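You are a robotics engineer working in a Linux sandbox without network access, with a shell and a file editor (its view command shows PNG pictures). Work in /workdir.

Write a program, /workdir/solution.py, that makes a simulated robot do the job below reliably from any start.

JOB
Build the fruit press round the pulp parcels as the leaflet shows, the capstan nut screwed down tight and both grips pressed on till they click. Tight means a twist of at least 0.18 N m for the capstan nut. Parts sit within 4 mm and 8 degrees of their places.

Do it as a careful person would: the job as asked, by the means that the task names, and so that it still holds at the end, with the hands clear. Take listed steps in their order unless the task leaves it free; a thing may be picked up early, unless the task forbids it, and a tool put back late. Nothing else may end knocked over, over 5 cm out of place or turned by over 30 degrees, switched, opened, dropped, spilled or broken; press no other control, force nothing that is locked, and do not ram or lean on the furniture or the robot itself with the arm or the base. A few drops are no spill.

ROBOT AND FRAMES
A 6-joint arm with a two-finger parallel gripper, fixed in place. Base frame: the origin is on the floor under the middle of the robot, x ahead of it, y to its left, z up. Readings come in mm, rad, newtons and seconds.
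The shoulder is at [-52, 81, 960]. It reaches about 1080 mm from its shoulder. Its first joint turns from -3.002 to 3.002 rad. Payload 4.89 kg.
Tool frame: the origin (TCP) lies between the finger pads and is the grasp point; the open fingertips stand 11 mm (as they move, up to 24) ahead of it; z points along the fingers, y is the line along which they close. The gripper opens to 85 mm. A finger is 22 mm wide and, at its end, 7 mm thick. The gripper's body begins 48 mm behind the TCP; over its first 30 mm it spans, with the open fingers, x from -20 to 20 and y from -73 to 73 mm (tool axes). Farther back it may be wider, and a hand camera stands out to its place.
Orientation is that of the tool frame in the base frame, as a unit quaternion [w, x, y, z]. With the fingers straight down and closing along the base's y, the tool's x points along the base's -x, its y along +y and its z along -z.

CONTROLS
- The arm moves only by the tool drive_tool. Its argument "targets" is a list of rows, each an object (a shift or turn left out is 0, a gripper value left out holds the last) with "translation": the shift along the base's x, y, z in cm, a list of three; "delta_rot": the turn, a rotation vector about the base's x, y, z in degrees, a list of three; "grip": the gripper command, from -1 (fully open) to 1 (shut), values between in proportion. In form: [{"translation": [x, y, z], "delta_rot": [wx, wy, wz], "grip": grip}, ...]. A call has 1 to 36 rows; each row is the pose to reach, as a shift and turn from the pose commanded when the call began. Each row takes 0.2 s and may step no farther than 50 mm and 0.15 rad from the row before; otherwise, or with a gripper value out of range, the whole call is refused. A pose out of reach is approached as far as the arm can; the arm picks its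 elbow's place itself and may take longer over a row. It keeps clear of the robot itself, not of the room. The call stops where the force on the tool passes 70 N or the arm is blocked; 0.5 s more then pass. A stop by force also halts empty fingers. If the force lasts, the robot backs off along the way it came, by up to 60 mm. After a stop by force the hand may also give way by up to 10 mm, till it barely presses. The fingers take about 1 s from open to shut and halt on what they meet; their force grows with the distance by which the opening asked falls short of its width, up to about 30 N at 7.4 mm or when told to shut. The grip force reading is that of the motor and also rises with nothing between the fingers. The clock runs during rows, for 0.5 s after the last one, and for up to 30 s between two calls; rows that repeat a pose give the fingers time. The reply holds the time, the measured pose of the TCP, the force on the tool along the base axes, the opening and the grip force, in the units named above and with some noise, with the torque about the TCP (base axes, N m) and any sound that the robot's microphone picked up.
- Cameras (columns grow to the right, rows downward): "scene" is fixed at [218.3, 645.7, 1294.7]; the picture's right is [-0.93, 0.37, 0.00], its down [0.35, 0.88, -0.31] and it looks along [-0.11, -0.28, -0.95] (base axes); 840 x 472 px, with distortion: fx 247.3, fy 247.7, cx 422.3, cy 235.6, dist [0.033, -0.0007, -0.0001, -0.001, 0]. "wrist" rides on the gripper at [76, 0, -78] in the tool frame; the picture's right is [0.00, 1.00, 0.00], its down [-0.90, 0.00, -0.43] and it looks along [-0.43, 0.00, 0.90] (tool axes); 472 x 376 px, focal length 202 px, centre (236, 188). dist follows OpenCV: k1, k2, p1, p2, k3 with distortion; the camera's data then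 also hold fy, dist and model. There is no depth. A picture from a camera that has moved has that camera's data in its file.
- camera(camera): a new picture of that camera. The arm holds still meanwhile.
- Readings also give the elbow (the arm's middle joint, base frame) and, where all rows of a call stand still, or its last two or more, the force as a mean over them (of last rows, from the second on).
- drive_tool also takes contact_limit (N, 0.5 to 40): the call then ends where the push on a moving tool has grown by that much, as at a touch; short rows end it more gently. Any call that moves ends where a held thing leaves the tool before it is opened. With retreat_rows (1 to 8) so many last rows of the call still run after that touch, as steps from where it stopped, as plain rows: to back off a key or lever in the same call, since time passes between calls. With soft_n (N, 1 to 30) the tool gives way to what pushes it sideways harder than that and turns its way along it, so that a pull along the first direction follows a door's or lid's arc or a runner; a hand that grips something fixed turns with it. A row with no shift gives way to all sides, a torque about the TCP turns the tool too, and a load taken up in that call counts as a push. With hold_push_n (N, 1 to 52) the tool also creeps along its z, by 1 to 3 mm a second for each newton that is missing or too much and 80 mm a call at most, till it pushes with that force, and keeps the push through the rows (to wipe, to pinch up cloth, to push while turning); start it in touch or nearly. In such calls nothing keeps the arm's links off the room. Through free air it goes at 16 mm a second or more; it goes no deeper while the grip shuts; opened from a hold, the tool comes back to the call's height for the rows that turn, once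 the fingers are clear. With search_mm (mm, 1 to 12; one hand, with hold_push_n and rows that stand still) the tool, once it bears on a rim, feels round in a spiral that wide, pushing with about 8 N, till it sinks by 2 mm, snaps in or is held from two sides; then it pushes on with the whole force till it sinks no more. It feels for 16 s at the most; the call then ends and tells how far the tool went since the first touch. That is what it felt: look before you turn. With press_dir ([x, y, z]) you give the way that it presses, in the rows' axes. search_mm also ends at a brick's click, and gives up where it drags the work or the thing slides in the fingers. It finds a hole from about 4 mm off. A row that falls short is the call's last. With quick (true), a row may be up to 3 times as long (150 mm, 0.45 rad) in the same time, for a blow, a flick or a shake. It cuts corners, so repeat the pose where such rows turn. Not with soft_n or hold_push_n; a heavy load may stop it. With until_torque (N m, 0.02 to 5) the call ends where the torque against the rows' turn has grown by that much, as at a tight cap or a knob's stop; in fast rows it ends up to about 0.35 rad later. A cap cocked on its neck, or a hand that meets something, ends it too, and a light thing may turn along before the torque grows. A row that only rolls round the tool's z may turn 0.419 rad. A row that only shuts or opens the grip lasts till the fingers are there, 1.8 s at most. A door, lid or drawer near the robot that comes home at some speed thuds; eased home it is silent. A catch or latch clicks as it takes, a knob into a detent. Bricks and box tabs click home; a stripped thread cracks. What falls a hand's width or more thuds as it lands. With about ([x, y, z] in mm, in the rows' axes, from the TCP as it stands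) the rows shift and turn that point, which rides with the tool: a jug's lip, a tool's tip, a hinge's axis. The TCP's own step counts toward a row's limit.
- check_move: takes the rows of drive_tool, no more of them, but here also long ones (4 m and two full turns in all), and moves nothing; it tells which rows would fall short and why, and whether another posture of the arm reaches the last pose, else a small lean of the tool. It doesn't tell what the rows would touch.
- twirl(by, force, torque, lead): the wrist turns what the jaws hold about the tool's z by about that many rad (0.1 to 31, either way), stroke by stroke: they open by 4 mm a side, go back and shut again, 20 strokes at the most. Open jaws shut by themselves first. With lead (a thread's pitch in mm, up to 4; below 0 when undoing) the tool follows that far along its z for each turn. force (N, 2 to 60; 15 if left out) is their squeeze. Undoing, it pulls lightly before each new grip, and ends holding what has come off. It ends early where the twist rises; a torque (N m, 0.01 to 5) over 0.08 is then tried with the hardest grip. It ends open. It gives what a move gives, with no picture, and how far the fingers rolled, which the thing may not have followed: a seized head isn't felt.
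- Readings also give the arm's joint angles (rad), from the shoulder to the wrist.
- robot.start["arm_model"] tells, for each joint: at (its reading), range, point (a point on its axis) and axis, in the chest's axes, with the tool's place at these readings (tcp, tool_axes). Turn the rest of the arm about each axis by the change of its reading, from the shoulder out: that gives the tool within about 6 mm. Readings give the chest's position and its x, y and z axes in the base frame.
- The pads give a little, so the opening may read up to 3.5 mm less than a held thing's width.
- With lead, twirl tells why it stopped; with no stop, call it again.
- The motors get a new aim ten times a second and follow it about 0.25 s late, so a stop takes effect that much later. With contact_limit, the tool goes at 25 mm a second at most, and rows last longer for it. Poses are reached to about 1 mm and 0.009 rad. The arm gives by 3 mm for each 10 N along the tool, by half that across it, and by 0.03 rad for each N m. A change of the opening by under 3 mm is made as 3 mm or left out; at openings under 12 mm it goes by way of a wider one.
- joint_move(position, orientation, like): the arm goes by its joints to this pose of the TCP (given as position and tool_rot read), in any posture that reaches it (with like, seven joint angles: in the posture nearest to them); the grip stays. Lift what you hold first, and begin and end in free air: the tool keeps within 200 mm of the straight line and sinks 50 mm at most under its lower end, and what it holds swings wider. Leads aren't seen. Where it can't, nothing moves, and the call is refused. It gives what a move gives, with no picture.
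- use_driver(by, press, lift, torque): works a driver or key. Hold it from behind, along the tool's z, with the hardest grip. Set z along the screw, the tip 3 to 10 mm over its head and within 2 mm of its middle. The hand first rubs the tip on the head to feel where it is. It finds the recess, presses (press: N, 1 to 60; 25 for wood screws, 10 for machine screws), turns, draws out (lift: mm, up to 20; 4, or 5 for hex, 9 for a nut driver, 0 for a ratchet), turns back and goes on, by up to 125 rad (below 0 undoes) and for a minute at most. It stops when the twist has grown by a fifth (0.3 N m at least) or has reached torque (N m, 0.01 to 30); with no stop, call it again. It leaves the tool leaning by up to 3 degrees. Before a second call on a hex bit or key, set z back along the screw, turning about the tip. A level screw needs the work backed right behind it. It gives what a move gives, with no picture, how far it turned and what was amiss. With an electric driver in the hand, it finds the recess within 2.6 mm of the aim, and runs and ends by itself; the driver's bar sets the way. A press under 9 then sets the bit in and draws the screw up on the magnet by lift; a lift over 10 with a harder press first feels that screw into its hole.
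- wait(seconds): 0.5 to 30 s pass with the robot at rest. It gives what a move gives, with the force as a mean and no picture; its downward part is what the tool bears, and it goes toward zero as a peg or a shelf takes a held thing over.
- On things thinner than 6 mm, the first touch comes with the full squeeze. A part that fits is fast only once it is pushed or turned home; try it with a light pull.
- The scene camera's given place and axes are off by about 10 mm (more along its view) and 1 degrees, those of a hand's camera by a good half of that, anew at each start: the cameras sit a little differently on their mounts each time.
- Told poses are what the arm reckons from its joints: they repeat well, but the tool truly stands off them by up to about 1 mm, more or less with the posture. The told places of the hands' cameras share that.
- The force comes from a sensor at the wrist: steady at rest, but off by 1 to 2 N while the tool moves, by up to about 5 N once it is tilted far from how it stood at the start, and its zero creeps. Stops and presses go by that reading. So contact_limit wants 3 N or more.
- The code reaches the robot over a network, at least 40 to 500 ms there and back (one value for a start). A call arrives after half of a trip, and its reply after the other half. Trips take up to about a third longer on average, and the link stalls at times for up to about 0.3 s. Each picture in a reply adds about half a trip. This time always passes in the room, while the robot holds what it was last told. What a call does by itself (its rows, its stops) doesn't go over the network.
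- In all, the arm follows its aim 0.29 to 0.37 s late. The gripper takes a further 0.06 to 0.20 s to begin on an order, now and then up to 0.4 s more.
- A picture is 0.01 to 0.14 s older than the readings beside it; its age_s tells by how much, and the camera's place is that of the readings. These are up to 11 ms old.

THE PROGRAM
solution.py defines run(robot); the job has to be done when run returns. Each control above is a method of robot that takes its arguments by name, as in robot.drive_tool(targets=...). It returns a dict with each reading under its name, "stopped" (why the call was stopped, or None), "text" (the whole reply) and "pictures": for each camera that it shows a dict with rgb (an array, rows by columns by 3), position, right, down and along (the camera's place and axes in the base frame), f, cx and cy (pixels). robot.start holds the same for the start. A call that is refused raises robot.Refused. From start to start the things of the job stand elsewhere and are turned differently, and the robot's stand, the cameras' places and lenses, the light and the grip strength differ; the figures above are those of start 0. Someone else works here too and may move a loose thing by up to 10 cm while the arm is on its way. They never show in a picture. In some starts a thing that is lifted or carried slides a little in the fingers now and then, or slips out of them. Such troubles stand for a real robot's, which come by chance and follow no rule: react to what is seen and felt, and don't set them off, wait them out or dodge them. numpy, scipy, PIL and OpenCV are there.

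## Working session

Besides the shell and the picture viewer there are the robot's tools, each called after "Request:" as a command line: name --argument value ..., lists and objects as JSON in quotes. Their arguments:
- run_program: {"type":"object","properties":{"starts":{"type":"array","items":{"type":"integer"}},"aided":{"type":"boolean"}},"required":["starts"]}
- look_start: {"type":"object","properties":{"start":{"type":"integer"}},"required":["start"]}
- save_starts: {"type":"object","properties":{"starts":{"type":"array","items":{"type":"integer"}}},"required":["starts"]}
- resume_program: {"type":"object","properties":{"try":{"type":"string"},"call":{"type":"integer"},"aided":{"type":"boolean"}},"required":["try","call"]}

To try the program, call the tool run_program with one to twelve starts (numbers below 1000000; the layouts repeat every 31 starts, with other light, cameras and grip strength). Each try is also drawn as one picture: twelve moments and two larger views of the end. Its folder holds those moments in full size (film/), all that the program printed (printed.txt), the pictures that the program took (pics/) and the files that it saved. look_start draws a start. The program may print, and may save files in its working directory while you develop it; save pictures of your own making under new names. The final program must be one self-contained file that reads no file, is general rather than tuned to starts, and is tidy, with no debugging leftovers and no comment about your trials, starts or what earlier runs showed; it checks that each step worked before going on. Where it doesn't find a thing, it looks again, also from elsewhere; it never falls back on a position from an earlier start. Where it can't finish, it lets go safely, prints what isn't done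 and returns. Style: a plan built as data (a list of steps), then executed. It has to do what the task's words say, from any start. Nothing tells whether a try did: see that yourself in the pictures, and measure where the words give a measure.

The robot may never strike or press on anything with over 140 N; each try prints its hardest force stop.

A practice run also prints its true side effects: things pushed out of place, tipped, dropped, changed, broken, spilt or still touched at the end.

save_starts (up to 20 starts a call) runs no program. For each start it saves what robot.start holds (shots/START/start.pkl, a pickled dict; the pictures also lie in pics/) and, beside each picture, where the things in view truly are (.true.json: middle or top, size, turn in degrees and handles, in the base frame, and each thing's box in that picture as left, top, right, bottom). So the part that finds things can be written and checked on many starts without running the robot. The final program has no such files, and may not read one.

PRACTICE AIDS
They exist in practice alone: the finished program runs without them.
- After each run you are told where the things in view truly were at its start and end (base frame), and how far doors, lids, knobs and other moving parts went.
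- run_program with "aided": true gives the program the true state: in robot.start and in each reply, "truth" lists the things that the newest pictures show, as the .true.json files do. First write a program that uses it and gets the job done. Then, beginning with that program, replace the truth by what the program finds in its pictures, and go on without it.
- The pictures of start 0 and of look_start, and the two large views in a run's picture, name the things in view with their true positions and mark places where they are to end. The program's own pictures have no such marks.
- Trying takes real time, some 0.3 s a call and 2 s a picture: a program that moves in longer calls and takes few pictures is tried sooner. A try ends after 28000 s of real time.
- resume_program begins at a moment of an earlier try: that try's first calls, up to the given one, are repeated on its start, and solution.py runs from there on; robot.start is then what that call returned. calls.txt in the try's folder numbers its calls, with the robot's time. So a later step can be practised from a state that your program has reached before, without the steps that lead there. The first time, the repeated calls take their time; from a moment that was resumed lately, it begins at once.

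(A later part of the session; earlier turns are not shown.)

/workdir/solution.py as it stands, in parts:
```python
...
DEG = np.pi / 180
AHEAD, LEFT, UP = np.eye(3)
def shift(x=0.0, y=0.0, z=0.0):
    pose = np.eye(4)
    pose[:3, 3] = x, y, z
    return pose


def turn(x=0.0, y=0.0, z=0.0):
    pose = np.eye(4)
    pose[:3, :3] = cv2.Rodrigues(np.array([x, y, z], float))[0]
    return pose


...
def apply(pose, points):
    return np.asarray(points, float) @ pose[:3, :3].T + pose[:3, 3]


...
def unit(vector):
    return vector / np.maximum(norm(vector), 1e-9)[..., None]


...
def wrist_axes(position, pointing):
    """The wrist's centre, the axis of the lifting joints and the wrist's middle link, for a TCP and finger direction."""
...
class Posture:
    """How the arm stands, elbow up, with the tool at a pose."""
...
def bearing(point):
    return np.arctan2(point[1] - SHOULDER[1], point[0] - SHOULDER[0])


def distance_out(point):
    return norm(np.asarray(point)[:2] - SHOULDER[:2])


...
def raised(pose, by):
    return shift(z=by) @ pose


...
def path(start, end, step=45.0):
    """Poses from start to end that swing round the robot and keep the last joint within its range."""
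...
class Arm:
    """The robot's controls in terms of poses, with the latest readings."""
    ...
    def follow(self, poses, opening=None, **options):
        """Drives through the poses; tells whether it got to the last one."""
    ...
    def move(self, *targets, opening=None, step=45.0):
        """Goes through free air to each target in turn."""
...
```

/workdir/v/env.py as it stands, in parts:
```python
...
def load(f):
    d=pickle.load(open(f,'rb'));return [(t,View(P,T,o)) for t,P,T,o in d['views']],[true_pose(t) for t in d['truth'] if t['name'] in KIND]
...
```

```bash
cd /workdir && cat src/h_job.py
```

```text
# ---------------------------------------------------------------- the job

def both_sides(pose):
    return [pose, turn(z=np.pi) @ pose]


# The kind of part that carries a part, its places in that frame, the stations on its way down as (outward, upward)
# offsets, and the height over its place under which it counts as having gone in.
Seat = namedtuple("Seat", "carrier places stations entered")
SEATS = {
    "disc": Seat("pan", [shift(z=FLOOR)], [(0, 163), (0, 0)], 8.0),
    "parcel": Seat("pan", both_sides(shift(0, 35.3, FLOOR + 3.5)), [(5, 66), (2, 7), (0, 0)], 6.0),
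    "half": Seat("pan", both_sides(shift(0, 40, FLOOR)), [(3, 93), (1.5, 14), (0.6, 0)], 2.5),
    "staple": Seat("half", both_sides(shift(EYE_X, 0, FLOOR + EYE_TOP - PRONG) @ turn(z=np.pi / 2)), [(0, 36), (0, 0)], 9.0),
    "board": Seat("half", both_sides(shift(0, 29.5, 117.6)), [(9, 32), (0, 29), (0, 0)], 4.0),
    "block": Seat("board", both_sides(shift(24, 0, 147.4) @ turn(z=np.pi / 2)), [(1, 30), (0, 0)], 3.5),
    "plate": Seat("pan", [shift(z=171.7)], [(0, 48), (0, 0)], 6.0),
    "nut": Seat("pan", [shift(z=189.9)], [(0, 30), (0, 0)], 15.5),
    "grip": Seat("nut", both_sides(shift(PIN_X, 0, ARM_TOP)), [(0, 22), (0, 0)], 5.0),
}
TOUCH, FIRM, PULL = 6.0, 13.0, 18.0
NUDGES = [(0, 0), (0, 0), (0, 0)] + [tuple(point) for point in arc(1.8, 0, 300, 6)]
PITCH, TIGHT = 2.0, 0.32
GRIP_PUSHES = (14, 22, 31, 41, 52)


def sits_at(thing, place):
    count = SYMMETRY.get(thing.kind, 1)
    turned = 0 if count == ROUND else wrap(count * (heading(thing.pose) - heading(place))) / count
    return norm((thing.pose - place)[:3, 3]) < 3.2 and abs(turned) < 6.5 * DEG and thing.pose[2, 2] > np.cos(5 * DEG)


class Job:
    """The steps of building the press."""

    def __init__(self, robot):
        self.arm = Arm(robot)
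        self.scene = Scene(self.arm)
        self.part = None  # the part being worked on, whose pose is in doubt after a setback
        self.move = None  # the move being made
        self.failed = []  # the grasps of this step that did not get the part into its place

    def persist(self, action, *arguments):
        """Does a step, with further goes after setbacks."""
        self.failed, setbacks = [], set()
        for _ in range(20):
            try:
                action(self, *arguments)
                self.part = self.move = None
                return
            except Setback as setback:
                setbacks.add(str(setback))
                self.recover()
        raise Trouble("; ".join(sorted(setbacks)))

    def recover(self):
        """Gets back to an empty hand in free air."""
        arm, scene = self.arm, self.scene
        for tries_left in (3, 2, 1, 0):
            try:
                arm.rest()
                if scene.held and (arm.gripping or (self.move.width < 7 and not arm.dropped)):
                    (self.put_back if tries_left else self.let_go)()
                elif scene.held:
                    scene.held.pose, scene.held = arm.tool @ scene.hold, None
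                elif arm.gripping:
                    arm.set_opening(arm.opening + RELEASE_PLAY)
                self.rise(max(scene.finder.table + 105, lowest(arm.aim, arm.opening) + 20))
                break
            except Setback:
                continue
        if self.move:
            self.failed.append(self.move.grasp)
        scene.mislay(self.part)
        self.part = self.move = None

    # Planning

    def free_places(self, kind):
        places = [self.scene.frame(SEATS[kind].carrier) @ place for place in SEATS[kind].places]
        return [place for place in places if all(gap(thing.pose, place) > 15 for thing in self.scene.on_press(kind))]

    def wary(self, grasps):
        """The grasps, with a higher cost for those that have failed."""
        return [(cost + sum(near(grasp, other, 8, 20 * DEG) for other in self.failed) ** 2, grasp, width)
                for cost, grasp, width in grasps]

    def ways_to_fit(self, kind):
        """Moves towards fitting a part of this kind, from the most direct one on; some may be empty."""
        scene = self.scene
        rooms = [(thing, scene.room(thing)) for thing in scene.parts(kind)]
        standing = [(thing, room) for thing, room in rooms if thing.lean < SLIGHT_LEAN]
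        places = sorted(self.free_places(kind), key=lambda place: -distance_out(place[:3, 3]))
        targets = [pose for place in places[:1 if kind == "grip" else 2] for pose in alike(kind, place)]
        grasps = self.wary(grasps_of(kind))
        seating = [entry for entry in grasps if kind != "nut" or entry[1][2, 2] < -0.999]
        yield cheapest(best_transfer(room, thing, targets, seating) for thing, room in standing)
        pinches = [(thing, room, self.wary(pinches_of(thing, room.table))) for thing, room in rooms]
        if kind == "staple":
            yield cheapest(best_pinch(room, thing, some, targets) for thing, room, some in pinches)
        else:
            yield cheapest(best_detour(room, thing, grasps, room.free_spots(kind), targets, seating) for thing, room in standing)
        yield cheapest(best_pinch(room, thing, some) for thing, room, some in pinches)
        slanted = [(thing, room, self.wary(pinches_of(thing, room.table, SLANTS))) for thing, room in rooms]
        yield cheapest(best_pinch(room, thing, some) for thing, room, some in slanted)
        yield cheapest(self.best_clearing(thing, some + more) for (thing, _, some), (_, _, more) in zip(pinches, slanted))
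        yield cheapest(best_push(room, thing) for thing, room in rooms if thing.bottom < room.table + 3)

    def best_clearing(self, wanted, pinches):
        """The easiest way to move aside a part that keeps the hand from the wanted one."""
        scene = self.scene
        others = [other for other in scene.loose if other is not wanted and other.kind != "staple" and other.lean < SLIGHT_LEAN]
        bare = scene.room().only([thing for thing in scene.things(wanted) if thing not in others])
        move, moves = best_pinch(bare, wanted, pinches), []
        if not move.thing:
            return move
        tool, opening = move.source @ move.grasp, opened(move.width)
        arm = [np.linspace(start, end, 9) for start, end, _ in Posture(tool).links]
        shunned = np.vstack(arm + [apply(tool, hand_bulk(round(opening)).corners)])[:, :2]

        def in_the_way(thing):
            return bare.only([thing]).crowding(tool, opening, back=move.back) == np.inf

        for other in filter(in_the_way, others):
            room = scene.room(other)
            spots = (spot for spot in room.free_spots(other.kind, shunned) if not in_the_way(Thing(other.kind, spot)))
            moves.append(best_detour(room, other, self.wary(grasps_of(other.kind)), spots))
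        return cheapest(moves)

    def choose_move(self, kind):
        """The most direct move that is not too hard, else the easiest one."""
        moves = []
        for move in self.ways_to_fit(kind):
            moves.append(move._replace(cost=move.cost + 3 * len(moves)))
            if cheapest(moves).cost < 20 + 4 * len(moves):
                break
        if not cheapest(moves).thing:
            raise Trouble(f"there is no way to take hold of the {kind}")
        return cheapest(moves)

    # Handling

    def reach_for(self, thing, tool, opening, back=STRAIGHT_UP):
        """Looks at a part once more and brings the hand to this pose by it; gives the correction that was made."""
        arm, scene, planned = self.arm, self.scene, thing.pose
        outside = shift(*back) @ tool
        hover = max(8, thing.top + 22 - lowest(outside, opening))
        wide = scene.room().gaps(raised(outside, hover), hand_bulk(85)).min() > 10
        scene.go(within_reach(raised(outside, hover)), 85.0 if wide else opening)
        view = arm.look()
        if not scene.recheck(view, thing):
            self.part = thing
            raise Setback(f"the {thing.kind} was not where it had been")
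        scene.watch_neighbours(view, thing)
        change = thing.pose @ inverse(planned)
        change = raised(change, max(0, scene.finder.table + 2 - lowest(change @ tool, opening)))
        tool, outside = change @ tool, shift(*back) @ change @ tool
        if not near(thing.pose, planned, 7, 0.15) or scene.room(thing).crowding(tool, opening, 1.0, back) == np.inf:
            self.move = None
            raise Setback(f"the {thing.kind} needs another grasp")
        self.part = thing
        arm.move(within_reach(raised(outside, hover - 8)), opening=opening)
        if back.any() and arm.feel(outside, TOUCH, slow_end=0):
            raise Setback(f"the hand met something on its way down to the {thing.kind}")
        if arm.feel(tool, TOUCH, slow_end=0):
            if back.any():
                arm.move(outside, step=10.0)
            raise Setback(f"the hand met something on its way in to the {thing.kind}")
        return change

    def take(self, move):
        """Picks a part up."""
        arm, scene, thing, self.move = self.arm, self.scene, move.thing, move
        self.reach_for(thing, move.source @ move.grasp, opened(move.width), move.back)
        arm.set_opening(0.0)
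        if not (self.has_hold() and arm.opening < move.width + 6):
            arm.set_opening(opened(move.width))
            arm.move(shift(*move.back) @ arm.aim, step=10.0)
            raise Setback(f"the fingers missed the {thing.kind}")
        scene.held, scene.hold, arm.clicks, arm.dropped = thing, inverse(move.grasp), 0, False
        self.move = move._replace(source=shift(*move.back[:2]) @ arm.aim @ scene.hold)
        for offset in (move.back, max(0, 25 - move.back[2]) * UP):
            if offset.any() and arm.feel(within_reach(shift(*offset) @ arm.aim), PULL, slow_end=0):
                self.move = move._replace(source=arm.aim @ scene.hold)
                raise Setback(f"the {thing.kind} did not come up with the hand")
        self.check_hold()

    def has_hold(self):
        return self.arm.opening > 0.6 * self.move.width - 2.5

    def check_hold(self):
        """Measures how the part sits in the hand; gives the picture."""
        view = self.arm.look()
        if not (self.has_hold() and self.scene.refit_held(view)):
            raise Setback(f"the {self.scene.held.kind} has slipped")
        self.move = self.move._replace(width=min(self.move.width, self.arm.opening + 3.5))
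        return view

    def rise(self, level):
        """Goes straight up till the fingertips are at this level."""
        lack = level - lowest(self.arm.aim, self.arm.opening)
        if lack > 0:
            self.arm.move(within_reach(raised(self.arm.aim, lack)), step=10.0)

    def let_go(self):
        """Opens the fingers a little and draws clear of the part."""
        arm, scene = self.arm, self.scene
        thing, scene.held = scene.held, None
        thing.pose = arm.tool @ scene.hold
        arm.set_opening(opened(max(arm.opening, self.move.width), RELEASE_PLAY))
        if withdrawal(arm.aim).any():
            arm.feel(shift(*withdrawal(arm.aim)) @ arm.aim, TOUCH, slow_end=0)
        self.rise(thing.top + 25)
        return thing

    def put_down(self, spot):
        """Sets the part in the hand on the table, at this spot if the hand can get there."""
        arm, scene = self.arm, self.scene
        thing, room, grasp = scene.held, scene.room(), inverse(scene.hold)
        tool, opening = spot @ grasp, opened(self.move.width, RELEASE_PLAY)
        if awkwardness(tool) + room.crowding(tool, opening, 0.5, withdrawal(tool)) == np.inf:
            spot = best_release(room, thing, grasp, self.move.width)[1]
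            if spot is None:
                raise Setback(f"there is no room to put the {thing.kind} down")
        scene.go(within_reach(raised(spot, 25) @ grasp))
        seen = scene.refit_held(arm.look())
        if seen:
            arm.move(raised(spot, 14) @ inverse(scene.hold))
        arm.feel(raised(spot, -3) @ inverse(scene.hold), TOUCH, slow_end=10)
        if arm.dropped or not self.has_hold():
            raise Setback(f"the {thing.kind} has slipped")
        self.let_go().pose = spot
        if not seen or thing.lean > 0.02 or thing.bottom > room.table + 1:
            scene.mislay(thing)

    def put_back(self):
        """Takes the part in the hand back to where it came from."""
        taken_at = self.move.source @ self.move.grasp
        self.scene.go(within_reach(raised(taken_at, 25 + self.scene.held.shape.radius)), high=True)
        self.arm.feel(raised(taken_at, -1), TOUCH, slow_end=12)
        self.let_go()

    def push(self, push):
        """Swings a part round on the table with the shut fingers."""
        change = self.reach_for(push.thing, push.way[0], 0.0)
        self.arm.follow([change @ pose for pose in push.way[1:]], contact_limit=TOUCH)
        self.arm.move(self.arm.aim @ shift(z=-25), step=10.0)
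        self.rise(push.thing.top + 25)
        push.thing.pose = push.target
        self.scene.mislay(push.thing)

    # Fitting

    def lower_into(self, place):
        """Brings the part in the hand down into its place on the press; gives that place in its carrier's frame."""
        arm, scene = self.arm, self.scene
        kind, opening = scene.held.kind, opened(self.move.width, RELEASE_PLAY)
        carrier, _, stations, entered = SEATS[kind]
        local = inverse(scene.frame(carrier)) @ place

        def tool_at(outward, upward, nudge=(0, 0)):
            spot = scene.frame(carrier) @ local
            out = (spot - scene.axis)[:2, 3] / max(1.0, gap(spot, scene.axis))
            return shift(*outward * out + nudge, upward) @ spot @ inverse(scene.hold)

        def height():
            return (arm.tool @ scene.hold - scene.frame(carrier) @ local)[2, 3]

        scene.go(tool_at(stations[0][0], stations[0][1] + 8))
        for attempt, nudge in enumerate(NUDGES):
            if not scene.refit_press(self.check_hold()):
                scene.press_astray = True
                raise Setback("the press was not where it had been")
            room = scene.room()
            if room.crowding(tool_at(0, 0), opening, -0.7) == np.inf:
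                _, place = room.easiest(alike(kind, scene.frame(carrier) @ local), inverse(scene.hold), opening)
                if place is None:
                    raise Setback(f"the {kind} has turned too far in the fingers")
                local = inverse(scene.frame(carrier)) @ place
                scene.go(tool_at(stations[0][0], stations[0][1] + 8))
                continue
            arm.move(tool_at(*stations[0], nudge))
            if not any(arm.feel(tool_at(*station, nudge), TOUCH, slow_end=0) for station in stations[1:-1]):
                arm.feel(tool_at(stations[-1][0], -3, nudge), TOUCH, slow_start=12 if len(stations) == 2 else 6, slow_end=8)
            if not arm.dropped and height() > entered and attempt in (1, 4):
                arm.press_down(FIRM, search_mm=3)
            if not arm.dropped and height() > (entered if kind == "nut" else 2.5):
                arm.feel(raised(arm.aim, -4 - height()), FIRM, slow_start=6, slow_end=8)
            if arm.dropped or not self.has_hold():
                raise Setback(f"the {kind} has slipped")
            if height() < entered:
                return local
            arm.move(raised(arm.aim, stations[0][1] + 3 - height()), step=10.0)
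        raise Setback(f"the {kind} does not go into its place")

    def bring(self, kind):
        """Fetches a part and lowers it into its place, which it gives in its carrier's frame; the part is still held."""
        for _ in range(6):
            self.part = self.move = None
            move = self.choose_move(kind)
            if isinstance(move, Push):
                self.push(move)
                continue
            self.take(move)
            if self.scene.over_press(move.target[:3, 3]):
                return self.lower_into(move.target)
            self.put_down(move.target)
            self.failed.append(move.grasp)
        raise Setback(f"the {kind} could not be brought to the press")

    def leave(self, local):
        """Leaves the part in the hand at its place on the press."""
        thing = self.let_go()
        thing.pose = self.scene.frame(SEATS[thing.kind].carrier) @ local
        self.scene.add_to_press(thing, local)
        return thing

    def sits_right(self, thing):
        """Looks from up to three sides whether the part sits at its place."""
        scene = self.scene
        for aside in np.array([0, 65, -65]) * DEG:
            view = scene.overlook(thing.middle, aside, 230)
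            scene.refit_press(view)
            place = scene.frame(SEATS[thing.kind].carrier) @ thing.place
            agreement = scene.refit_on_press(view, thing, [place])
            if agreement < 0.55:
                agreement = scene.refit_on_press(view, thing, [raised(place, up) for up in (0, 5, 10, 16)], (4, 4, 3, 0.1))
            if agreement > 0.45 and sits_at(thing, place):
                thing.pose = raised(thing.pose, (place - thing.pose)[2, 3])
                return True
        return False

    def reach_hub(self, nut):
        """Brings the open fingers round the nut's hub, across its arms."""
        def tool():
            return raised(min((pose @ grasps_of("nut")[0][1] for pose in alike("nut", nut.pose)), key=awkwardness), 1)
        self.scene.go(raised(tool(), 65), opened(HOLDS["nut"][0]))
        self.scene.refit_press(self.arm.look())
        self.arm.move(raised(tool(), 30))
        if self.arm.feel(tool(), TOUCH, slow_end=0):
            raise Setback("the hand met something on its way down to the nut")

    def look_at_nut(self, nut):
        self.rise(nut.top + 25)
        view = self.scene.overlook(nut.middle, near=200)
        self.scene.refit_nut(view, nut)
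        self.scene.refit_press(view)
        return self.scene.refit_nut(view, nut)

    # The steps

    def look_round(self):
        self.scene.take_stock(self.scene.measure_pan(self.scene.spot_pan()))

    def fit(self, kind):
        """Puts a part in its place on the press, unless one is found sitting there already."""
        scene = self.scene
        for thing, place in itertools.product(scene.parts(kind), self.free_places(kind)):
            if sits_at(thing, place):
                place = max(alike(kind, place), key=lambda same: same[:3, 0] @ thing.pose[:3, 0])
                thing.pose = shift(*thing.pose[:2, 3], place[2, 3]) @ turn(z=heading(thing.pose))
                scene.add_to_press(thing, inverse(scene.frame(SEATS[kind].carrier)) @ place)
                return
        if not self.sits_right(self.leave(self.bring(kind))):
            raise Setback(f"the {kind} does not stay in its place")

    def screw_down_nut(self):
        """Sets the nut on the spindle, if it is not there yet, and twirls it till it is tight on the plate."""
        arm, scene = self.arm, self.scene
        for nut in scene.on_press("nut"):
            if not self.look_at_nut(nut):
                self.part = nut
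                raise Setback("the nut is not on the spindle")
            self.reach_hub(nut)
        if not scene.on_press("nut"):
            self.bring("nut")
            scene.held.pose = arm.tool @ scene.hold
            scene.add_to_press(scene.held, np.eye(4))
            scene.held = self.part = None
        nut, seat = scene.on_press("nut")[0], (scene.axis @ SEATS["nut"].places[0])[2, 3]
        over_nut = (arm.tool - nut.pose)[2, 3]
        for _ in range(6):
            level = arm.tool[2, 3]
            tight = arm.twirl(by=19, lead=PITCH, torque=TIGHT)
            nut.pose = raised(nut.pose, arm.tool[2, 3] - level)
            seen = scene.refit_nut(arm.look(), nut)
            if not seen or (tight and nut.pose[2, 3] - seat < 3):
                break
            if tight:
                arm.twirl(by=-5, lead=-PITCH)
            else:
                arm.move(raised(arm.aim, min(0, nut.pose[2, 3] + over_nut + 1 - arm.aim[2, 3])))
        if not (self.look_at_nut(nut) and tight and nut.pose[2, 3] - seat < 3):
            raise Setback("the nut does not come down tight on the plate")

    def press_on_grip(self):
        """Sets a grip on a pin and presses on its top till it clicks."""
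        arm, scene = self.arm, self.scene
        grip = self.leave(self.bring("grip"))
        top = np.array([*grip.pose[:2, 3], grip.top])
        tool = hand_pose(top - lowest(FINGERS_DOWN, 0.0) * UP, bearing(top))
        scene.go(raised(tool, 22), 85.0)
        view = arm.look()
        scene.refit_press(view)
        scene.refit_on_press(view, grip)
        tool[:2, 3] = grip.pose[:2, 3]
        arm.set_opening(0.0)
        arm.move(raised(tool, 12))
        touching = arm.feel(raised(tool, -6), TOUCH, slow_end=12)
        for force in GRIP_PUSHES:
            if touching and not arm.clicks:
                arm.press_down(force)
        self.rise(grip.top + 25)
        if not arm.clicks:
            raise Setback("the grip did not click")

    def check_nut(self):
        """Twists the nut once more, in case the work on the grips has loosened it."""
        arm, scene = self.arm, self.scene
        nut = scene.on_press("nut")[0]
        self.reach_hub(nut)
        arm.set_opening(0.0)
        before = arm.tool
        tight = not arm.follow([arm.aim @ turn(z=0.015 * (row + 1)) for row in range(36)], until_torque=TIGHT)
        for thing in [nut] + scene.on_press("grip"):
            thing.pose = about(nut.pose[:3, 3], turn(z=heading(arm.tool @ inverse(before)))) @ thing.pose
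        arm.set_opening(opened(HOLDS["nut"][0], RELEASE_PLAY))
        self.rise(nut.top + 110)
        if not tight:
            raise Setback("the nut has come loose")


PLAN = [
    ("find the pan and the parts", Job.look_round),
    ("drain disc over the spindle", Job.fit, "disc"),
    ("first pulp parcel", Job.fit, "parcel"),
    ("second pulp parcel", Job.fit, "parcel"),
    ("first basket half", Job.fit, "half"),
    ("second basket half", Job.fit, "half"),
    ("first locking staple", Job.fit, "staple"),
    ("second locking staple", Job.fit, "staple"),
    ("first pressing board", Job.fit, "board"),
    ("second pressing board", Job.fit, "board"),
    ("first pressing block", Job.fit, "block"),
    ("second pressing block", Job.fit, "block"),
    ("pressure plate", Job.fit, "plate"),
    ("capstan nut screwed down tight", Job.screw_down_nut),
    ("first grip pressed on", Job.press_on_grip),
    ("second grip pressed on", Job.press_on_grip),
    ("check that the nut is still tight", Job.check_nut),
]


def run(robot):
    job = Job(robot)
    for number, (_, action, *arguments) in enumerate(PLAN):
        try:
            job.persist(action, *arguments)
        except (Trouble, robot.Refused) as trouble:
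            job.recover()
            print("Stopped:", trouble)
            print("Not done:", "; ".join(step[0] for step in PLAN[number:]))
            return
    print("The press is built.")
```

```bash
cd /workdir && cat src/z_debug.py src/x6.py v/tr v/f.sh v/env.py v/st.py v/t11.py v/t15.py v/show.py
```

```text
# ---- practice only
import os, pickle, sys, time
np.set_printoptions(suppress=True, linewidth=200, precision=1)
_D = dict(n=0, calls=0, robot=None, log=None, clock=0, truth=None, step=0, job=None)
def _log(*a):
    if _D['log'] is None: _D['log'] = open('log.txt', 'w')
    print('[%d %.0fs]' % (_D['calls'], _D['clock']), *a, file=_D['log'], flush=True)
class _R:
    def __init__(s, r): s.r = r; s.start = r.start; s.Refused = r.Refused
    def __getattr__(s, name):
        def call(**k):
            o = getattr(s.r, name)(**k); _D['calls'] += 1; _D['clock'] = o.get('clock', _D['clock'])
            _D['F'] = o['wrist_force'][2] if 'wrist_force' in o else _D.get('F')
            if o.get('truth'): _D['truth'] = o['truth']
            known = ('clock', 'position', 'tool_rot', 'wrist_force', 'ft_torque', 'opening', 'grasp_force', 'joint', 'elbow', 'chest', 'truth', 'taken')
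            extra = [l for l in o['text'].split('\n') if not l.startswith(known)]
            if name != 'camera' and (extra or o['stopped'] or name != 'drive_tool' or len(k) > 1 or len(k['targets']) == 1):
                _log(' ', name, {a: b for a, b in k.items() if a != 'targets'}, 'z', o.get('position', [0] * 3)[2] if 'left the tool' not in o['text'] else o['position'], 'F', o.get('wrist_force'), 'T', o.get('ft_torque'), 'op', o.get('opening'), o.get('grasp_force'), '|'.join(extra)[:260].replace("the commanded pose now lies on the row's line as far as the tool got", ''))
            return o
        return call
def _draw(entries, tag):
    ims = []
    for v in list({id(e[0]): e[0] for e in entries}.values())[:1]:
        im = cv2.resize(v.rgb[..., ::-1], None, fx=2, fy=2, interpolation=cv2.INTER_CUBIC)
        for w, cam, S, T, others in entries:
            if w is v:
                for q in v.project(apply(T, S.points[v.visible(S, T, others)])) * 2 + .5: im[int(q[1]):int(q[1]) + 2, int(q[0]):int(q[0]) + 2] = (0, 255, 0)
        ims.append(im)
    os.makedirs('dbg', exist_ok=True); cv2.imwrite('dbg/%03d_%s.jpg' % (_D['calls'], tag), ims[0], [1, 92])
_fit = fit_edges
def fit_edges(scene, spread, reaches):
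    x, a, n = _fit(scene, spread, reaches); _D['last'] = (scene, x, a, n); _D['best'] = max(_D.get('best', 0), a); _D['fits'] = _D.get('fits', 0) + 1; return x, a, n
def _six(T): return '%s %s' % (T[:3, 3].round(1), (rotvec(T) / DEG).round(1))
def _wrap(cls, name, after):
    f = getattr(cls, name)
    def g(*a, **k):
        pre = after(None, None, *a, **k); r = f(*a, **k); after(r, [pre], *a, **k); return r
    setattr(cls, name, g)
def _held(r, pre, s, view):
    if pre is None: _D['best'] = _D['fits'] = 0; return s.hold
    _log('held', s.held.kind, r, _six(inverse(PADS) @ s.hold @ inverse(pre[0]) @ PADS), 'ag %.2f n %d fits %d' % (_D['best'], _D['last'][3], _D['fits']), 'op', s.arm.opening, 'Fz', _D.get('F')); _draw([(view, view.camera, s.held.shape, view.tool @ s.hold, ())], 'held')
def _press(r, pre, s, view, *a):
    if pre is None: return s.axis
    sc, x, a, n = _D['last']; _log('press', (x[:4] * [1, 1, 1, 57.3]).round(1), 'ag %.2f n %d' % (a, n), 'own', (np.abs(np.r_[0, 0, 0, x[4:]].reshape(-1, 3)).max(0) * [1, 1, 57.3]).round(1)); _draw(sc(0 * x), 'press')
def _on(r, pre, s, view, thing, *a):
    if pre is None: return thing.pose
    _log('onpress', thing.kind, 'ag %.2f n %d' % (r, _D['last'][3]), _six(inverse(s.axis) @ thing.pose), 'moved', (thing.pose - pre[0])[:3, 3].round(1)); _draw([(view, view.camera, thing.shape, thing.pose, screens(s.things(thing)))], 'on')
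_wrap(Scene, 'refit_on_press', _on)
def _init(s, *a): Exception.__init__(s, *a); _log('!!!!!', type(s).__name__, *a)
Trouble.__init__ = _init
def _low(r, pre, s, place):
    if pre is None: return inverse(s.scene.axis) @ place
    _log('lowered', s.scene.held.kind, (s.arm.tool @ s.scene.hold - s.scene.frame(SEATS[s.scene.held.kind].carrier) @ r)[:3, 3].round(1))
_wrap(Job, 'lower_into', _low)
def _re(r, pre, s, view, thing):
    if pre is None: return thing.pose
    _log('recheck', thing.kind, r, _six(inverse(pre[0]) @ thing.pose), 'ag %.2f' % refine([view], thing.kind, thing.pose, (1, 1, .1, .01), (1.5,))[1], 'at', thing.middle.round()); _draw([(view, view.camera, thing.shape, thing.pose, ())], 'recheck')
def _mv(r, pre, s, kind):
    if pre is None: return time.process_time()
    m = r; T = m.way[0] if isinstance(m, Push) else m.source @ m.grasp
    more = 'PUSH' if isinstance(m, Push) else 'w %.0f back %s -> %s tilt %.0f lean %.0f' % (m.width, m.back.round(), 'press' if s.scene.over_press(m.target[:3, 3]) else m.target[:3, 3].round(), np.arccos(-(m.target @ m.grasp)[2, 2]) / DEG, Thing(m.thing.kind, m.target).lean / DEG)
    _log('move', m.thing.kind, 'lean %.0f cost %.1f tilt %.0f cam %s' % (m.thing.lean / DEG, m.cost, np.arccos(-T[2, 2]) / DEG, 'low' if T[2, 0] < 1e-6 else 'high'), more, 'at', m.thing.middle.round(), 'r %.0f cpu %.1f' % (distance_out(m.thing.middle), time.process_time() - pre[0]))
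def _stock(r, pre, s, *a):
    if pre is None: return time.process_time()
    _log('pan', _six(s.axis), 'mount', _six(s.arm.mount_error), 'stock', *['%s %.2f' % (t.kind, t.score) for t in s.loose + s.obstacles], 'cpu %.0f' % (time.process_time() - pre[0]))
def _say(name):
    def f(r, pre, s, *a, **k):
        if pre is not None: _log(name, *[x for x in a if isinstance(x, (str, float, int))], '->', r if isinstance(r, (bool, float, int, type(None), np.bool_)) else '')
    return f
_wrap(Scene, 'refit_held', _held); _wrap(Scene, 'refit_press', _press); _wrap(Scene, 'recheck', _re); _wrap(Job, 'choose_move', _mv); _wrap(Scene, 'take_stock', _stock)
for _c, _n in ((Scene, 'seek'), (Scene, 'follow_press'), (Job, 'put_back'), (Job, 'recover'), (Job, 'put_down'), (Job, 'sits_right')): _wrap(_c, _n, _say(_n))
def _ff(r, pre, s, views, kind, *a):
    if pre is None: return time.process_time()
    _log('fallen', kind, 'score %.2f lean %.0f bottom %.1f at' % (r.score, r.lean / DEG, r.bottom - s.table), r.middle.round(), 'up', r.pose[2, :3].round(1), 'cpu %.0f' % (time.process_time() - pre[0]))
    if r.score: _draw([(v, v.camera, r.shape, r.pose, ()) for v in views], 'fallen')
_wrap(Finder, 'find_fallen', _ff)
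_look = Arm.look; _VM = {}
def _look2(s):
    v = _look(s); sc = _D['job'].scene if _D['job'] else None
    _VM[_D['calls']] = dict(tool=v.tool, opening=v.opening, hold=sc and sc.hold, held=sc and sc.held and sc.held.kind, things=sc and {k: [(t.kind, t.pose) for t in getattr(sc, k)] for k in ('press', 'loose', 'obstacles')})
    pickle.dump(_VM, open('views.pkl', 'wb')); return v
Arm.look = _look2
def _state(job):
    s = job.scene; f = lambda L: [(t.kind, t.pose) for t in L]
    return dict(places=[t.place for t in s.press], press=f(s.press), loose=f(s.loose), obstacles=f(s.obstacles), area=s.area, footprint=s.footprint, table=s.finder.table, tint=s.finder.tint, top=s.finder.top, mounts=job.arm.mounts, err=job.arm.mount_error, aim=job.arm.aim)
def _restore(job, d):
    s = job.scene; s.area, s.footprint, s.finder = d['area'], d['footprint'], Finder(d['table'], d['tint'])
    s.finder.top = d['top']
    for k in ('press', 'loose', 'obstacles'): setattr(s, k, [Thing(*t) for t in d[k]])
    for t, p in zip(s.press, d.get('places', ())): t.place = p
    job.arm.mounts, job.arm.mount_error, job.arm.aim, job.arm.doubt = d['mounts'], d['err'], d['aim'], .2
_run = run
def run(robot):
    global PLAN
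    R = _R(robot); t0 = time.time(); first = 0
    def stepper(i, name, action):
        def f(job, *a):
            _D['job'] = job
            if RESUME and i == RESUME['step'] and not job.scene.press: _restore(job, RESUME)
            _log('=====', i, name, 'real %.0f cpu %.0f' % (time.time() - t0, time.process_time())); action(job, *a)
            R.wait(seconds=0.5); os.makedirs('state', exist_ok=True); pickle.dump(dict(_state(job), step=i + 1, call=_D['calls']), open('state/%02d.pkl' % (i + 1), 'wb'))
        return f
    PLAN = [(n, stepper(i, n, f), *a) for i, (n, f, *a) in enumerate(PLAN)][RESUME['step'] if RESUME else 0:STOP]
    if RESUME:
        _D['calls'] = RESUME['call']; R.start = dict(robot.start, pictures=robot.camera(camera='wrist')['pictures']); _D['calls'] += 1
    _run(R); _log('end real %.0f cpu %.0f' % (time.time() - t0, time.process_time()))


# practice only: lets the held part go at a random moment of a carry
_follow = Arm.follow
_DROP = dict(rng=None, count={}, plan=None, held=None)
def _dropping(arm, poses, opening=None, **options):
    job = _D['job']; held = job.scene.held if job else None
    if _DROP['rng'] is None and job and job.scene.press: _DROP['rng'] = np.random.default_rng(int(abs(job.arm.mount_error[0, 3]) * 1e4))
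    if held is not None and len(poses) > 4 and not options and opening is None and _DROP['held'] is not job.move and sys._getframe(2).f_code.co_name == 'go' and sys._getframe(3).f_code.co_name != 'put_back':
        rng, n = _DROP['rng'], _DROP['count'].get(held.kind, 0); _DROP['held'] = job.move
        if rng.random() < (.75, .45, .15, 0)[min(n, 3)]:
            _DROP['count'][held.kind] = n + 1; k = rng.integers(2, len(poses) + 1)
            _follow(arm, poses[:k])
            if not arm.dropped:
                _log('DROP', held.kind, 'row %d/%d' % (k, len(poses)), 'bottom %.0f' % (apply(arm.tool @ job.scene.hold, held.shape.hull)[:, 2].min() - job.scene.finder.table), 'from axis %.0f' % gap(arm.tool, job.scene.axis))
                _follow(arm, [arm.aim] * 2, min(85, arm.opening + 25)); arm.dropped, arm.stopped = True, 'test drop'
            return False
    return _follow(arm, poses, opening, **options)
Arm.follow = _dropping
#!/bin/bash
# troubles of a run: v/tr TAG [from] [count]
grep -h 'DROP\|!!!\|move \|left the tool\|fallen\|leant\|search_mm\|sits_right.*False' /workdir/runs/*$1/log.txt | grep -v 'Setback the arm was stopped: \(test\|stopped in row .*left the\)' | sed 's/back \[0. 0. 0.\] //; s/ cpu [0-9.]*$//; s/ [0-9]*s\]/]/; s/drive_tool.*left the tool.*/SLIP/; s/  */ /g; s/\. / /g; s/\.\]/]/g' | awk -F'[][]' -v a=${2:-0} '$2+0>=a' | head -${3:-45} | cut -c1-170
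f () 
{ 
    ./lg $1 | grep -v ' {} z.*[0-9] $\| wait' | awk -F'[][ ]' -v a=$2 -v b=$3 '$2>=a && $2<=b' | cut -c1-200
}
import glob,pickle,sys,time,u
for f in sorted(glob.glob('/workdir/src/[a-h]_*.py')): exec(compile(open(f).read(),f,'exec'))
KIND={'fruit press pan':'pan','drain disc':'disc','pulp parcel':'parcel','basket half':'half','locking staple':'staple','pressing board':'board','pressing block':'block','pressure plate':'plate','capstan nut':'nut','wooden grip':'grip','staple block':'holder'}
def true_pose(t):
    k=KIND.get(t['name']);x,y,z=t['centre'];T=shift(x,y,740)@turn(z=t['yaw']*DEG)
    if k=='pan': T=T@shift(0,15)
    if k=='half': T=T@shift(0,4)
    if k in('block','holder','staple'): T=T@turn(z=np.pi/2)
    if k=='staple': T=raised(T,4)
    if k=='grip': T=T@turn(z=-np.pi/2)@shift(0,21,9.3)@turn(x=85.5*DEG)
    return k,T
def load(f):
    d=pickle.load(open(f,'rb'));return [(t,View(P,T,o)) for t,P,T,o in d['views']],[true_pose(t) for t in d['truth'] if t['name'] in KIND]
def overlay(v,things,c=None,w=472,h=376,s=1):
    c=np.array([236,188]) if c is None else c
    im=u.crop(dict(rgb=v.rgb),c,w,h,s)
    for S,T in things:
        S=SHAPES[S] if isinstance(S,str) else S
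        for q in v.project(apply(T,S.points[v.visible(S,T,[(SHAPES[a] if isinstance(a,str) else a,b) for a,b in things if b is not T])])):
            q=(q-[c[0]-w/2,c[1]-h/2])*s+(s-1)/2
            if 0<=q[0]<im.shape[1]-1 and 0<=q[1]<im.shape[0]-1: im[int(round(q[1])),int(round(q[0]))]=(0,255,0)
    return im
np.set_printoptions(suppress=True,linewidth=170)
import json,os
def rundir(tag): return sorted(glob.glob('/workdir/runs/*'+tag+'*'))[-1]
def loadrun(tag,calls=None,state=1):
    d=rundir(tag);st=pickle.load(open(f'{d}/state/%02d.pkl'%state,'rb')) if os.path.exists(f'{d}/state/%02d.pkl'%state) else None
    meta=pickle.load(open(d+'/views.pkl','rb')) if os.path.exists(d+'/views.pkl') else {};V={}
    fs=sorted(glob.glob(d+'/pics/*_wrist.json'),key=lambda f:int(os.path.basename(f).split('_')[0]))
    for f,n in zip(fs[::-1],sorted(meta)[::-1]):
        if calls is not None and n not in calls: continue
        P=json.load(open(f));P['rgb']=cv2.imread(f[:-4]+'png')[...,::-1];v=View(P,np.eye(4),meta.get(n,{}).get('opening',85))
        if st: v.tool=v.told@inverse(st['mounts'][0]);v.camera=v.told@st['err']
        if n in meta: v.tool=meta[n]['tool'];v.meta=meta[n]
        V[n]=v
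    return dict(sorted(V.items())),st

def ov(v,S,T,c=None,w=200,h=160,s=3,others=(),gamma=.7):
    S=SHAPES[S] if isinstance(S,str) else S
    if c is None: q=v.project(apply(T,S.points[v.visible(S,T,others)]));c=(q.min(0)+q.max(0))/2
    im=(255*(u.crop(dict(rgb=v.rgb),c,w,h,s)/255)**gamma).astype('u1')
    for q in v.project(apply(T,S.points[v.visible(S,T,others)])):
        q=(q-[c[0]-w/2,c[1]-h/2])*s+(s-1)/2;cv2.circle(im,tuple(np.round(q).astype(int)),1,(0,255,0),-1)
    return im
def metas(tag): return pickle.load(open(rundir(tag)+'/views.pkl','rb'))
from env import *
def job_at(tag,n):
    d=pickle.load(open(rundir(tag)+'/state/%02d.pkl'%n,'rb'))
    j=Job.__new__(Job);j.failed=[];s=j.scene=Scene(None);s.area,s.footprint,s.finder=d['area'],d['footprint'],Finder(d['table'],d['tint']);s.finder.top=d['top']
    for k in ('press','loose','obstacles'): setattr(s,k,[Thing(*t) for t in d[k]])
    for t,p in zip(s.press,d['places']): t.place=p
    return j
from env import *
# dry run of the planner on true layouts, incl. route check
class FakeArm: pass
def job_of(s):
    tr=json.load(open(f'../shots/{s}/pics/000_scene.true.json'))['things'];TH=[Thing(*true_pose(t)) for t in tr if t['name'] in KIND]
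    for t in TH:
        if t.kind=='grip': t.pose=shift(*apply(t.pose,[0,0,21])[:2],740)@turn(z=heading(t.pose))@LYING['grip']
    pan=TH[0];st=[t for t in TH if t.kind=='staple']
    if not any(t.kind=='holder' for t in TH): H=st[0].pose.copy();H[:3,3]=(st[0].pose+st[1].pose)[:3,3]/2-[0,0,4];TH.append(Thing('holder',H))
    j=Job.__new__(Job);j.failed=[];sc=j.scene=Scene(None);sc.press=[pan];sc.loose=[t for t in TH if t.kind not in('pan','holder')];sc.obstacles=[t for t in TH if t.kind=='holder']
    sc.footprint=faces_of(np.vstack([apply(t.pose,t.shape.corners)[:,:2] for t in TH if t.kind!='pan']+[apply(pan.pose,ring(85,0))[:,:2]]));sc.area=faces_of(np.array([t.middle[:2] for t in TH]+[SHOULDER[:2]]))
    return j
tl=lambda T:'%+d'%round(np.degrees(np.arccos(-T[2,2]))*(1 if T[2,0]<=1e-6 else -1))
if __name__=='__main__':
  for s in map(int,sys.argv[1:]):
    j=job_of(s);sc=j.scene;o='';t0=time.time()
    for _,act,*a in PLAN[1:-1]:
        kind=a[0] if a else 'nut' if act is Job.screw_down_nut else 'grip'
        if not any(t.kind==kind for t in sc.loose): o+=kind+' ABSENT|';continue
        for k in range(6):
            try: m=j.choose_move(kind)
            except Trouble: o+=f'{kind} FAIL|';m=None;break
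            t=m.thing
            if isinstance(m,Push): o+=f'(PUSH r{distance_out(t.middle):.0f} c{m.cost:.0f})';t.pose=m.target;continue
            fin=sc.over_press(m.target[:3,3]);A,B=m.source@m.grasp,m.target@m.grasp
            bulk=Bulk(hand_solids(m.width)+[apply(inverse(m.grasp),t.shape.corners)]);up=SEATS[kind].stations[0][1]+8 if fin else 25
            way=sc.room(t).route(raised(A,25),raised(B,up),bulk,True);lv=[apply(P,bulk.corners)[:,2].min()-740 for P in way]
            t.pose=m.target
            if fin:
                o+=f'{kind[:2]}{tl(A)} c{m.cost:.0f} lo{np.mean(np.array(lv)<50)*100:.0f}%|';sc.add_to_press(t,np.eye(4) if kind=='nut' else inverse(sc.frame(SEATS[kind].carrier))@m.target);break
            o+=f'(via {t.kind[:2]}{tl(A)} sl{np.degrees(np.arcsin(abs(A[2,1]))):.0f} w{m.width:.0f} c{m.cost:.0f})'
        if m is None: break
    print(s,o,round(time.time()-t0),flush=True)
from env import *
M=metas('030_start9')
for n,dz in ((185,-20),(223,-20),(329,-20),(438,0),(475,-50)):
    m=M[n];T=raised(m['tool'],dz);P=Posture(T)
    print(n,T[:3,3].round(),T[:3,2].round(2),'slack %.0f roll %.2f'%(P.slack,P.roll))
    for i,(a,b,r) in enumerate(P.links):
        best=[]
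        for k,L in m['things'].items():
            for kind,pose in L:
                c=apply(pose,SHAPES[kind].skin);s=np.clip((c-a)@(b-a)/((b-a)@(b-a)),0,1);d=norm(c-a-s[:,None]*(b-a));best.append((int(d.min()),kind,float(s[d.argmin()].round(2))))
        print('   link',i,a.round(),b.round(),sorted(best)[:1])
import sys,glob,cv2,u
d=sorted(glob.glob('/workdir/runs/*'+sys.argv[1]+'*'))[-1]
fs=[f for a in sys.argv[2:] for f in sorted(glob.glob(d+'/dbg/'+a+'*'))]
n=len(fs);sc=1 if n==1 else .8 if n<=2 else .55 if n<=6 else .4
print([f.split('/')[-1] for f in fs])
u.sheet([cv2.resize(cv2.imread(f),None,fx=sc,fy=sc,interpolation=cv2.INTER_AREA) for f in fs],min(n,2 if n<=2 else 3 if n<=6 else 4))
```

```bash
cd /workdir && ls runs | tail -14 && ls runs/*030_start9 && grep -h leant runs/*/log.txt | cut -c1-330 | head -20; grep -l leant runs/*/log.txt; sed -n 185,188p runs/*030_start9/calls.txt | cut -c1-400
```

```text
027_start10
027_start12
027_start14
027_start3
028_start10
028_start14
029_start14
029_start21
029_start3
029_start5
030_start16
030_start22
030_start3
030_start9
calls.txt
dbg
film
film.png
log.txt
pics
printed.txt
solution.py
state
views.pkl
[140 329s]   drive_tool {'contact_limit': 6.0} z 825.9 F [0.8, 1.9, -0.9] T [-0.14, 0.06, -0.04] op 49.9 0.1 the forearm leant on something, up to 12 N
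[141 330s]   drive_tool {} z 850.9 F [0.9, 1.6, -1.3] T [-0.07, 0.05, -0.02] op 49.9 0.0 the forearm leant on something, up to 15 N
[160 380s]   drive_tool {} z 791.4 F [1.1, 0.1, 1.6] T [-0.07, 0.05, -0.04] op 40.8 27.4 mean force: [0.91, 0.33, 0.73]|the forearm leant on something, up to 14 N
[161 382s]   drive_tool {'contact_limit': 18.0} z 815.0 F [0.5, 1.7, -3.2] T [-0.14, 0.03, -0.04] op 40.8 27.8 the forearm leant on something, up to 14 N
[163 386s]   drive_tool {} z 816.8 F [1.4, 1.6, -2.5] T [-0.19, 0.18, -0.14] op 40.8 27.5 the forearm leant on something, up to 5 N
[167 398s]   drive_tool {'contact_limit': 6.0} z 791.4 F [0.3, 1.6, -1.4] T [-0.23, 0.07, -0.07] op 40.8 26.9 the forearm leant on something, up to 11 N
[168 399s]   drive_tool {} z 789.5 F [0.5, 2.3, -1.1] T [-0.18, 0.01, -0.07] op 49.9 0.0 mean force: [0.5, 2.13, -1.25]|the forearm leant on something, up to 13 N
[169 402s]   drive_tool {'contact_limit': 6.0} z 825.2 F [1.1, 2.5, -1.3] T [-0.19, 0.09, -0.05] op 49.9 0.0 the forearm leant on something, up to 12 N
[170 404s]   drive_tool {} z 851.1 F [0.4, 1.3, -1.5] T [-0.06, -0.01, -0.04] op 49.9 0.0 the forearm leant on something, up to 14 N
[187 399s]   drive_tool {'contact_limit': 6.0} z 793.4 F [-0.5, 0.8, -6.2] T [0.3, 0.47, 0.04] op 58.3 25.4 the forearm leant on something, up to 42 N|hardest press of base, trunk or arm so far: 42 N
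[188 401s]   drive_tool {} z 793.3 F [-0.1, 0.9, -4.4] T [0.32, 0.5, 0.08] op 66.8 0.1 mean force: [-0.15, 0.64, -4.47]|the forearm leant on something, up to 42 N|hardest press of base, trunk or arm so far: 42 N
[189 402s]   drive_tool {'contact_limit': 6.0} z 790.3 F [0.5, 0.2, -3.2] T [0.29, 0.39, 0.04] op 66.8 0.0 the forearm leant on something, up to 38 N|hardest press of base, trunk or arm so far: 42 N|stopped in row 3: the force on the tool changed by as much as was asked; the commanded pose now lies on the row's line, as far alon
[225 492s]   drive_tool {'contact_limit': 6.0} z 800.7 F [0.8, 0.7, -5.4] T [0.3, 0.31, 0.15] op 58.0 25.2 the forearm leant on something, up to 62 N|hardest press of base, trunk or arm so far: 62 N
[226 494s]   drive_tool {} z 800.6 F [0.8, 0.8, -3.8] T [0.33, 0.41, 0.15] op 66.4 0.1 mean force: [0.54, 0.59, -4.29]|the forearm leant on something, up to 62 N|hardest press of base, trunk or arm so far: 62 N
[227 497s]   drive_tool {'contact_limit': 6.0} z 794.2 F [0.7, 0.5, -3.1] T [0.25, 0.38, 0.1] op 66.4 0.2 the forearm leant on something, up to 56 N|hardest press of base, trunk or arm so far: 62 N
[331 737s]   drive_tool {'contact_limit': 6.0} z 794.9 F [0.2, 1.2, -5.3] T [0.26, 0.45, 0.17] op 58.3 25.8 the forearm leant on something, up to 7 N|hardest press of base, trunk or arm so far: 62 N
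[332 738s]   drive_tool {} z 794.5 F [0.3, 1.1, -3.6] T [0.24, 0.4, 0.13] op 66.8 0.2 mean force: [0.39, 0.82, -4.19]|the forearm leant on something, up to 7 N|hardest press of base, trunk or arm so far: 62 N
[333 741s]   drive_tool {'contact_limit': 6.0} z 793.9 F [0.4, 0.8, -4.3] T [0.34, 0.46, 0.12] op 66.8 0.1 the forearm leant on something, up to 5 N|hardest press of base, trunk or arm so far: 62 N
[437 980s]   drive_tool {} z 818.2 F [0.3, 1.4, -4.0] T [0.13, 0.08, 0.09] op 58.3 25.5 the forearm leant on something, up to 21 N|hardest press of base, trunk or arm so far: 62 N
[477 1068s]   drive_tool {'contact_limit': 6.0} z 791.2 F [0.5, 0.5, 0.9] T [-0.14, 0.07, 0.03] op 73.3 0.1 the forearm leant on something, up to 73 N|hardest press of base, trunk or arm so far: 73 N|stops so far: 1|stopped in row 11: the arm was blocked (forearm on something outside); the commanded pose is now the measured one
runs/028_start14/log.txt
runs/030_start9/log.txt
185 395.9 s camera
186 396.9 s drive_tool
187 399.4 s drive_tool
188 401.1 s drive_tool
```

```bash
cd /workdir/v && python3 t15.py; python3 -c "
import pickle
d=pickle.load(open('../shots/9/start.pkl','rb'));import pprint;pprint.pprint(d['arm_model']);print([k for k in d])"
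```

```text
185 [577. 314. 797.] [-0.7   0.65 -0.3 ] slack 167 roll 1.37
   link 0 [ 406.    6. 1207.] [711. -19. 961.] [(73, 'pan', 0.84)]
   link 1 [ 404.   46. 1207.] [709.  51. 961.] [(61, 'pan', 0.85)]
   link 2 [711. -19. 961.] [706. 155. 961.] [(80, 'pan', 0.3)]
   link 3 [692. 155. 993.] [746. 156. 869.] [(99, 'pan', 1.0)]
   link 4 [ 405.   11. 1207.] [ 400.  171. 1207.] [(333, 'pan', 0.07)]
223 [594. 329. 802.] [-0.61  0.73 -0.31] slack 180 roll 1.60
   link 0 [ 397.    4. 1219.] [698. -23. 966.] [(73, 'pan', 0.88)]
   link 1 [ 396.   44. 1219.] [696.  47. 966.] [(56, 'pan', 0.89)]
   link 2 [698. -23. 966.] [693. 151. 966.] [(68, 'pan', 0.32)]
   link 3 [677. 151. 997.] [740. 152. 878.] [(100, 'pan', 1.0)]
   link 4 [ 397.    9. 1219.] [ 393.  169. 1219.] [(347, 'pan', 0.09)]
329 [579. 301. 802.] [-0.65  0.66 -0.38] slack 190 roll -1.06
   link 0 [ 387.   -2. 1231.] [688. -34. 979.] [(83, 'pan', 0.91)]
   link 1 [ 387.   38. 1231.] [687.  36. 979.] [(58, 'pan', 0.93)]
   link 2 [688. -34. 979.] [686. 140. 979.] [(64, 'pan', 0.38)]
   link 3 [ 668.  140. 1009.] [736. 141. 893.] [(104, 'pan', 1.0)]
   link 4 [ 387.    3. 1231.] [ 386.  163. 1231.] [(363, 'pan', 0.15)]
438 [777. 209. 818.] [-0.23  0.91 -0.35] slack 122 roll 1.96
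   link 0 [ 414.  -72. 1185.] [ 735. -169.  979.] [(187, 'pan', 0.69)]
   link 1 [ 421.  -33. 1185.] [ 748. -100.  979.] [(139, 'pan', 0.72)]
   link 2 [ 735. -169.  979.] [767.   2. 979.] [(142, 'pan', 1.0)]
   link 3 [ 744.    7. 1005.] [833. -10. 904.] [(118, 'leaflet', 1.0)]
   link 4 [ 414.  -67. 1185.] [ 444.   90. 1185.] [(296, 'pan', 0.84)]
475 [746. 227. 788.] [ 0.02  0.34 -0.94] slack 231 roll -1.36
   link 0 [ 349.   -0. 1272.] [ 644.  -30. 1013.] [(84, 'pan', 1.0)]
   link 1 [ 348.   40. 1272.] [ 643.   40. 1013.] [(62, 'pan', 1.0)]
   link 2 [ 644.  -30. 1013.] [ 641.  144. 1013.] [(62, 'pan', 0.35)]
   link 3 [ 606.  143. 1012.] [ 741.  145. 1015.] [(124, 'pan', 0.11)]
   link 4 [ 349.    5. 1272.] [ 346.  165. 1272.] [(419, 'pan', 0.13)]
{'at': [-0.69848, -0.22689, 0.0, 2.03907, 1.81165, 1.57097, -0.69813],
 'axis': [[0.0, 0.0, 1.0],
          [0.643, 0.7659, 0.0],
          [0.0, 0.0, 0.0],
          [0.643, 0.7659, 0.0],
          [-0.643, -0.7659, 0.0],
          [-0.7659, 0.643, 0.0004],
          [-0.0004, 0.0001, -1.0]],
 'point': [[60.0, 0.0, 0.0],
           [148.7, 105.7, 0.0],
           [148.7, 105.7, 0.0],
           [-8.7, 66.8, 414.1],
           [282.8, -177.9, 320.4],
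           [364.5, -80.7, 320.4],
           [441.0, -144.9, 220.4]],
 'range': [[-2.96706, 2.96706],
           [-1.65806, 1.95477],
           [0.0, 0.0],
           [0.03491, 2.86234],
           [-1.15192, 4.76475],
           [-2.96706, 2.96706],
           [-3.05433, 3.05433]],
 'slides': [False, False, False, False, False, False, False],
 'tcp': [440.9, -144.9, 78.3],
 'tool_axes': [[-1.0, 0.0003, 0.0004],
               [0.0003, 1.0, 0.0001],
               [-0.0004, 0.0001, -1.0]]}
['stopped', 'text', 'clock', 'position', 'tool_rot', 'wrist_force', 'ft_torque', 'opening', 'grasp_force', 'joint angles', 'elbow', 'chest position', 'chest axes', 'pictures', 'arm_model']
```

```bash
cd /workdir && cat > src/x7.py <<'EOF'

# practice only: feels out the forearm's shape on the spindle top
def run(robot):
    t = [t for t in robot.start["truth"] if t["name"] == "fruit press pan"][0]
    pan = shift(*t["centre"][:2], 740) @ turn(z=t["yaw"] * DEG) @ shift(0, 15)
    top = apply(pan, (0, 0, 212))
    arm = Arm(robot); texts = []
    rd = arm.read
    def read(r): texts.append(r); rd(r)
    arm.read = read
    def tool(dr, ds, dz):
        r = distance_out(top); sw = bearing(top) - np.arcsin(ds / r)
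        out, side = np.array([np.cos(sw), np.sin(sw), 0]), np.array([-np.sin(sw), np.cos(sw), 0])
        wrist = top + dr * out - ds * side + dz * UP
        T = np.eye(4); T[:3, :3] = np.c_[UP, -side, out] if False else np.c_[-side * 0 + UP * -1, side, out]
        T[:3, 3] = wrist + 134 * side + 100 * UP + 242 * out
        return T @ turn(z=np.pi / 2)
    sets = [[(0, -70), (0, -50), (0, -25), (0, 0), (0, 25), (0, 50), (0, 80), (0, 134), (-35, 0), (-55, 0)],
            [(50, -60), (50, -35), (50, 0), (50, 30), (50, 60), (50, 85), (110, -50), (110, 0), (110, 45), (110, 80)]]
    todo = sets[int(top[1] > 200)]
    print("top", top)
    arm.move(raised(arm.aim, 200))
    arm.move(tool(0, 0, 200))
    for dr, ds in todo:
        arm.move(tool(dr, ds, 150))
        hit = None
        for dz in np.arange(100 - 0.7 * max(dr, 0), -10 - 0.9 * max(dr, 0), -3.0):
            arm.follow(path(arm.aim, tool(dr, ds, dz), 15))
            if "leant" in texts[-1]["text"] or arm.stopped:
                hit = dz; break
        r = texts[-1]; P = Posture(arm.tool); e, w = P.links[4][0], None
        centre, side, link = wrist_axes(arm.tool[:3, 3], arm.tool[:3, 2]); w = centre - 100 * link - 134 * side
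        a = unit(e - w); n = np.cross(a, side)
        print(dr, ds, "dz", hit, "along/side/normal", (np.array([a, side, n]) @ (top - w)).round(1), "elbow", r["elbow"], e.round(), re.findall(r"the .* leant[^\n]*", r["text"]))
        arm.move(tool(dr, ds, 150))
EOF
cat src/[a-h]_*.py src/x7.py > solution.py; python3 - <<'EOF'
import json
for s in (9,0,1,2):
    try:
        t=[t for t in json.load(open(f'/workdir/shots/{s}/pics/000_scene.true.json'))['things'] if 'pan' in t['name']][0];print(s,t['centre'])
    except Exception as e: print(s,e)
EOF
```

```text
9 [624.0, 45.0, 846.0]
0 [566.0, 495.0, 846.0]
1 [763.0, 103.0, 846.0]
2 [701.0, 162.0, 846.0]
```

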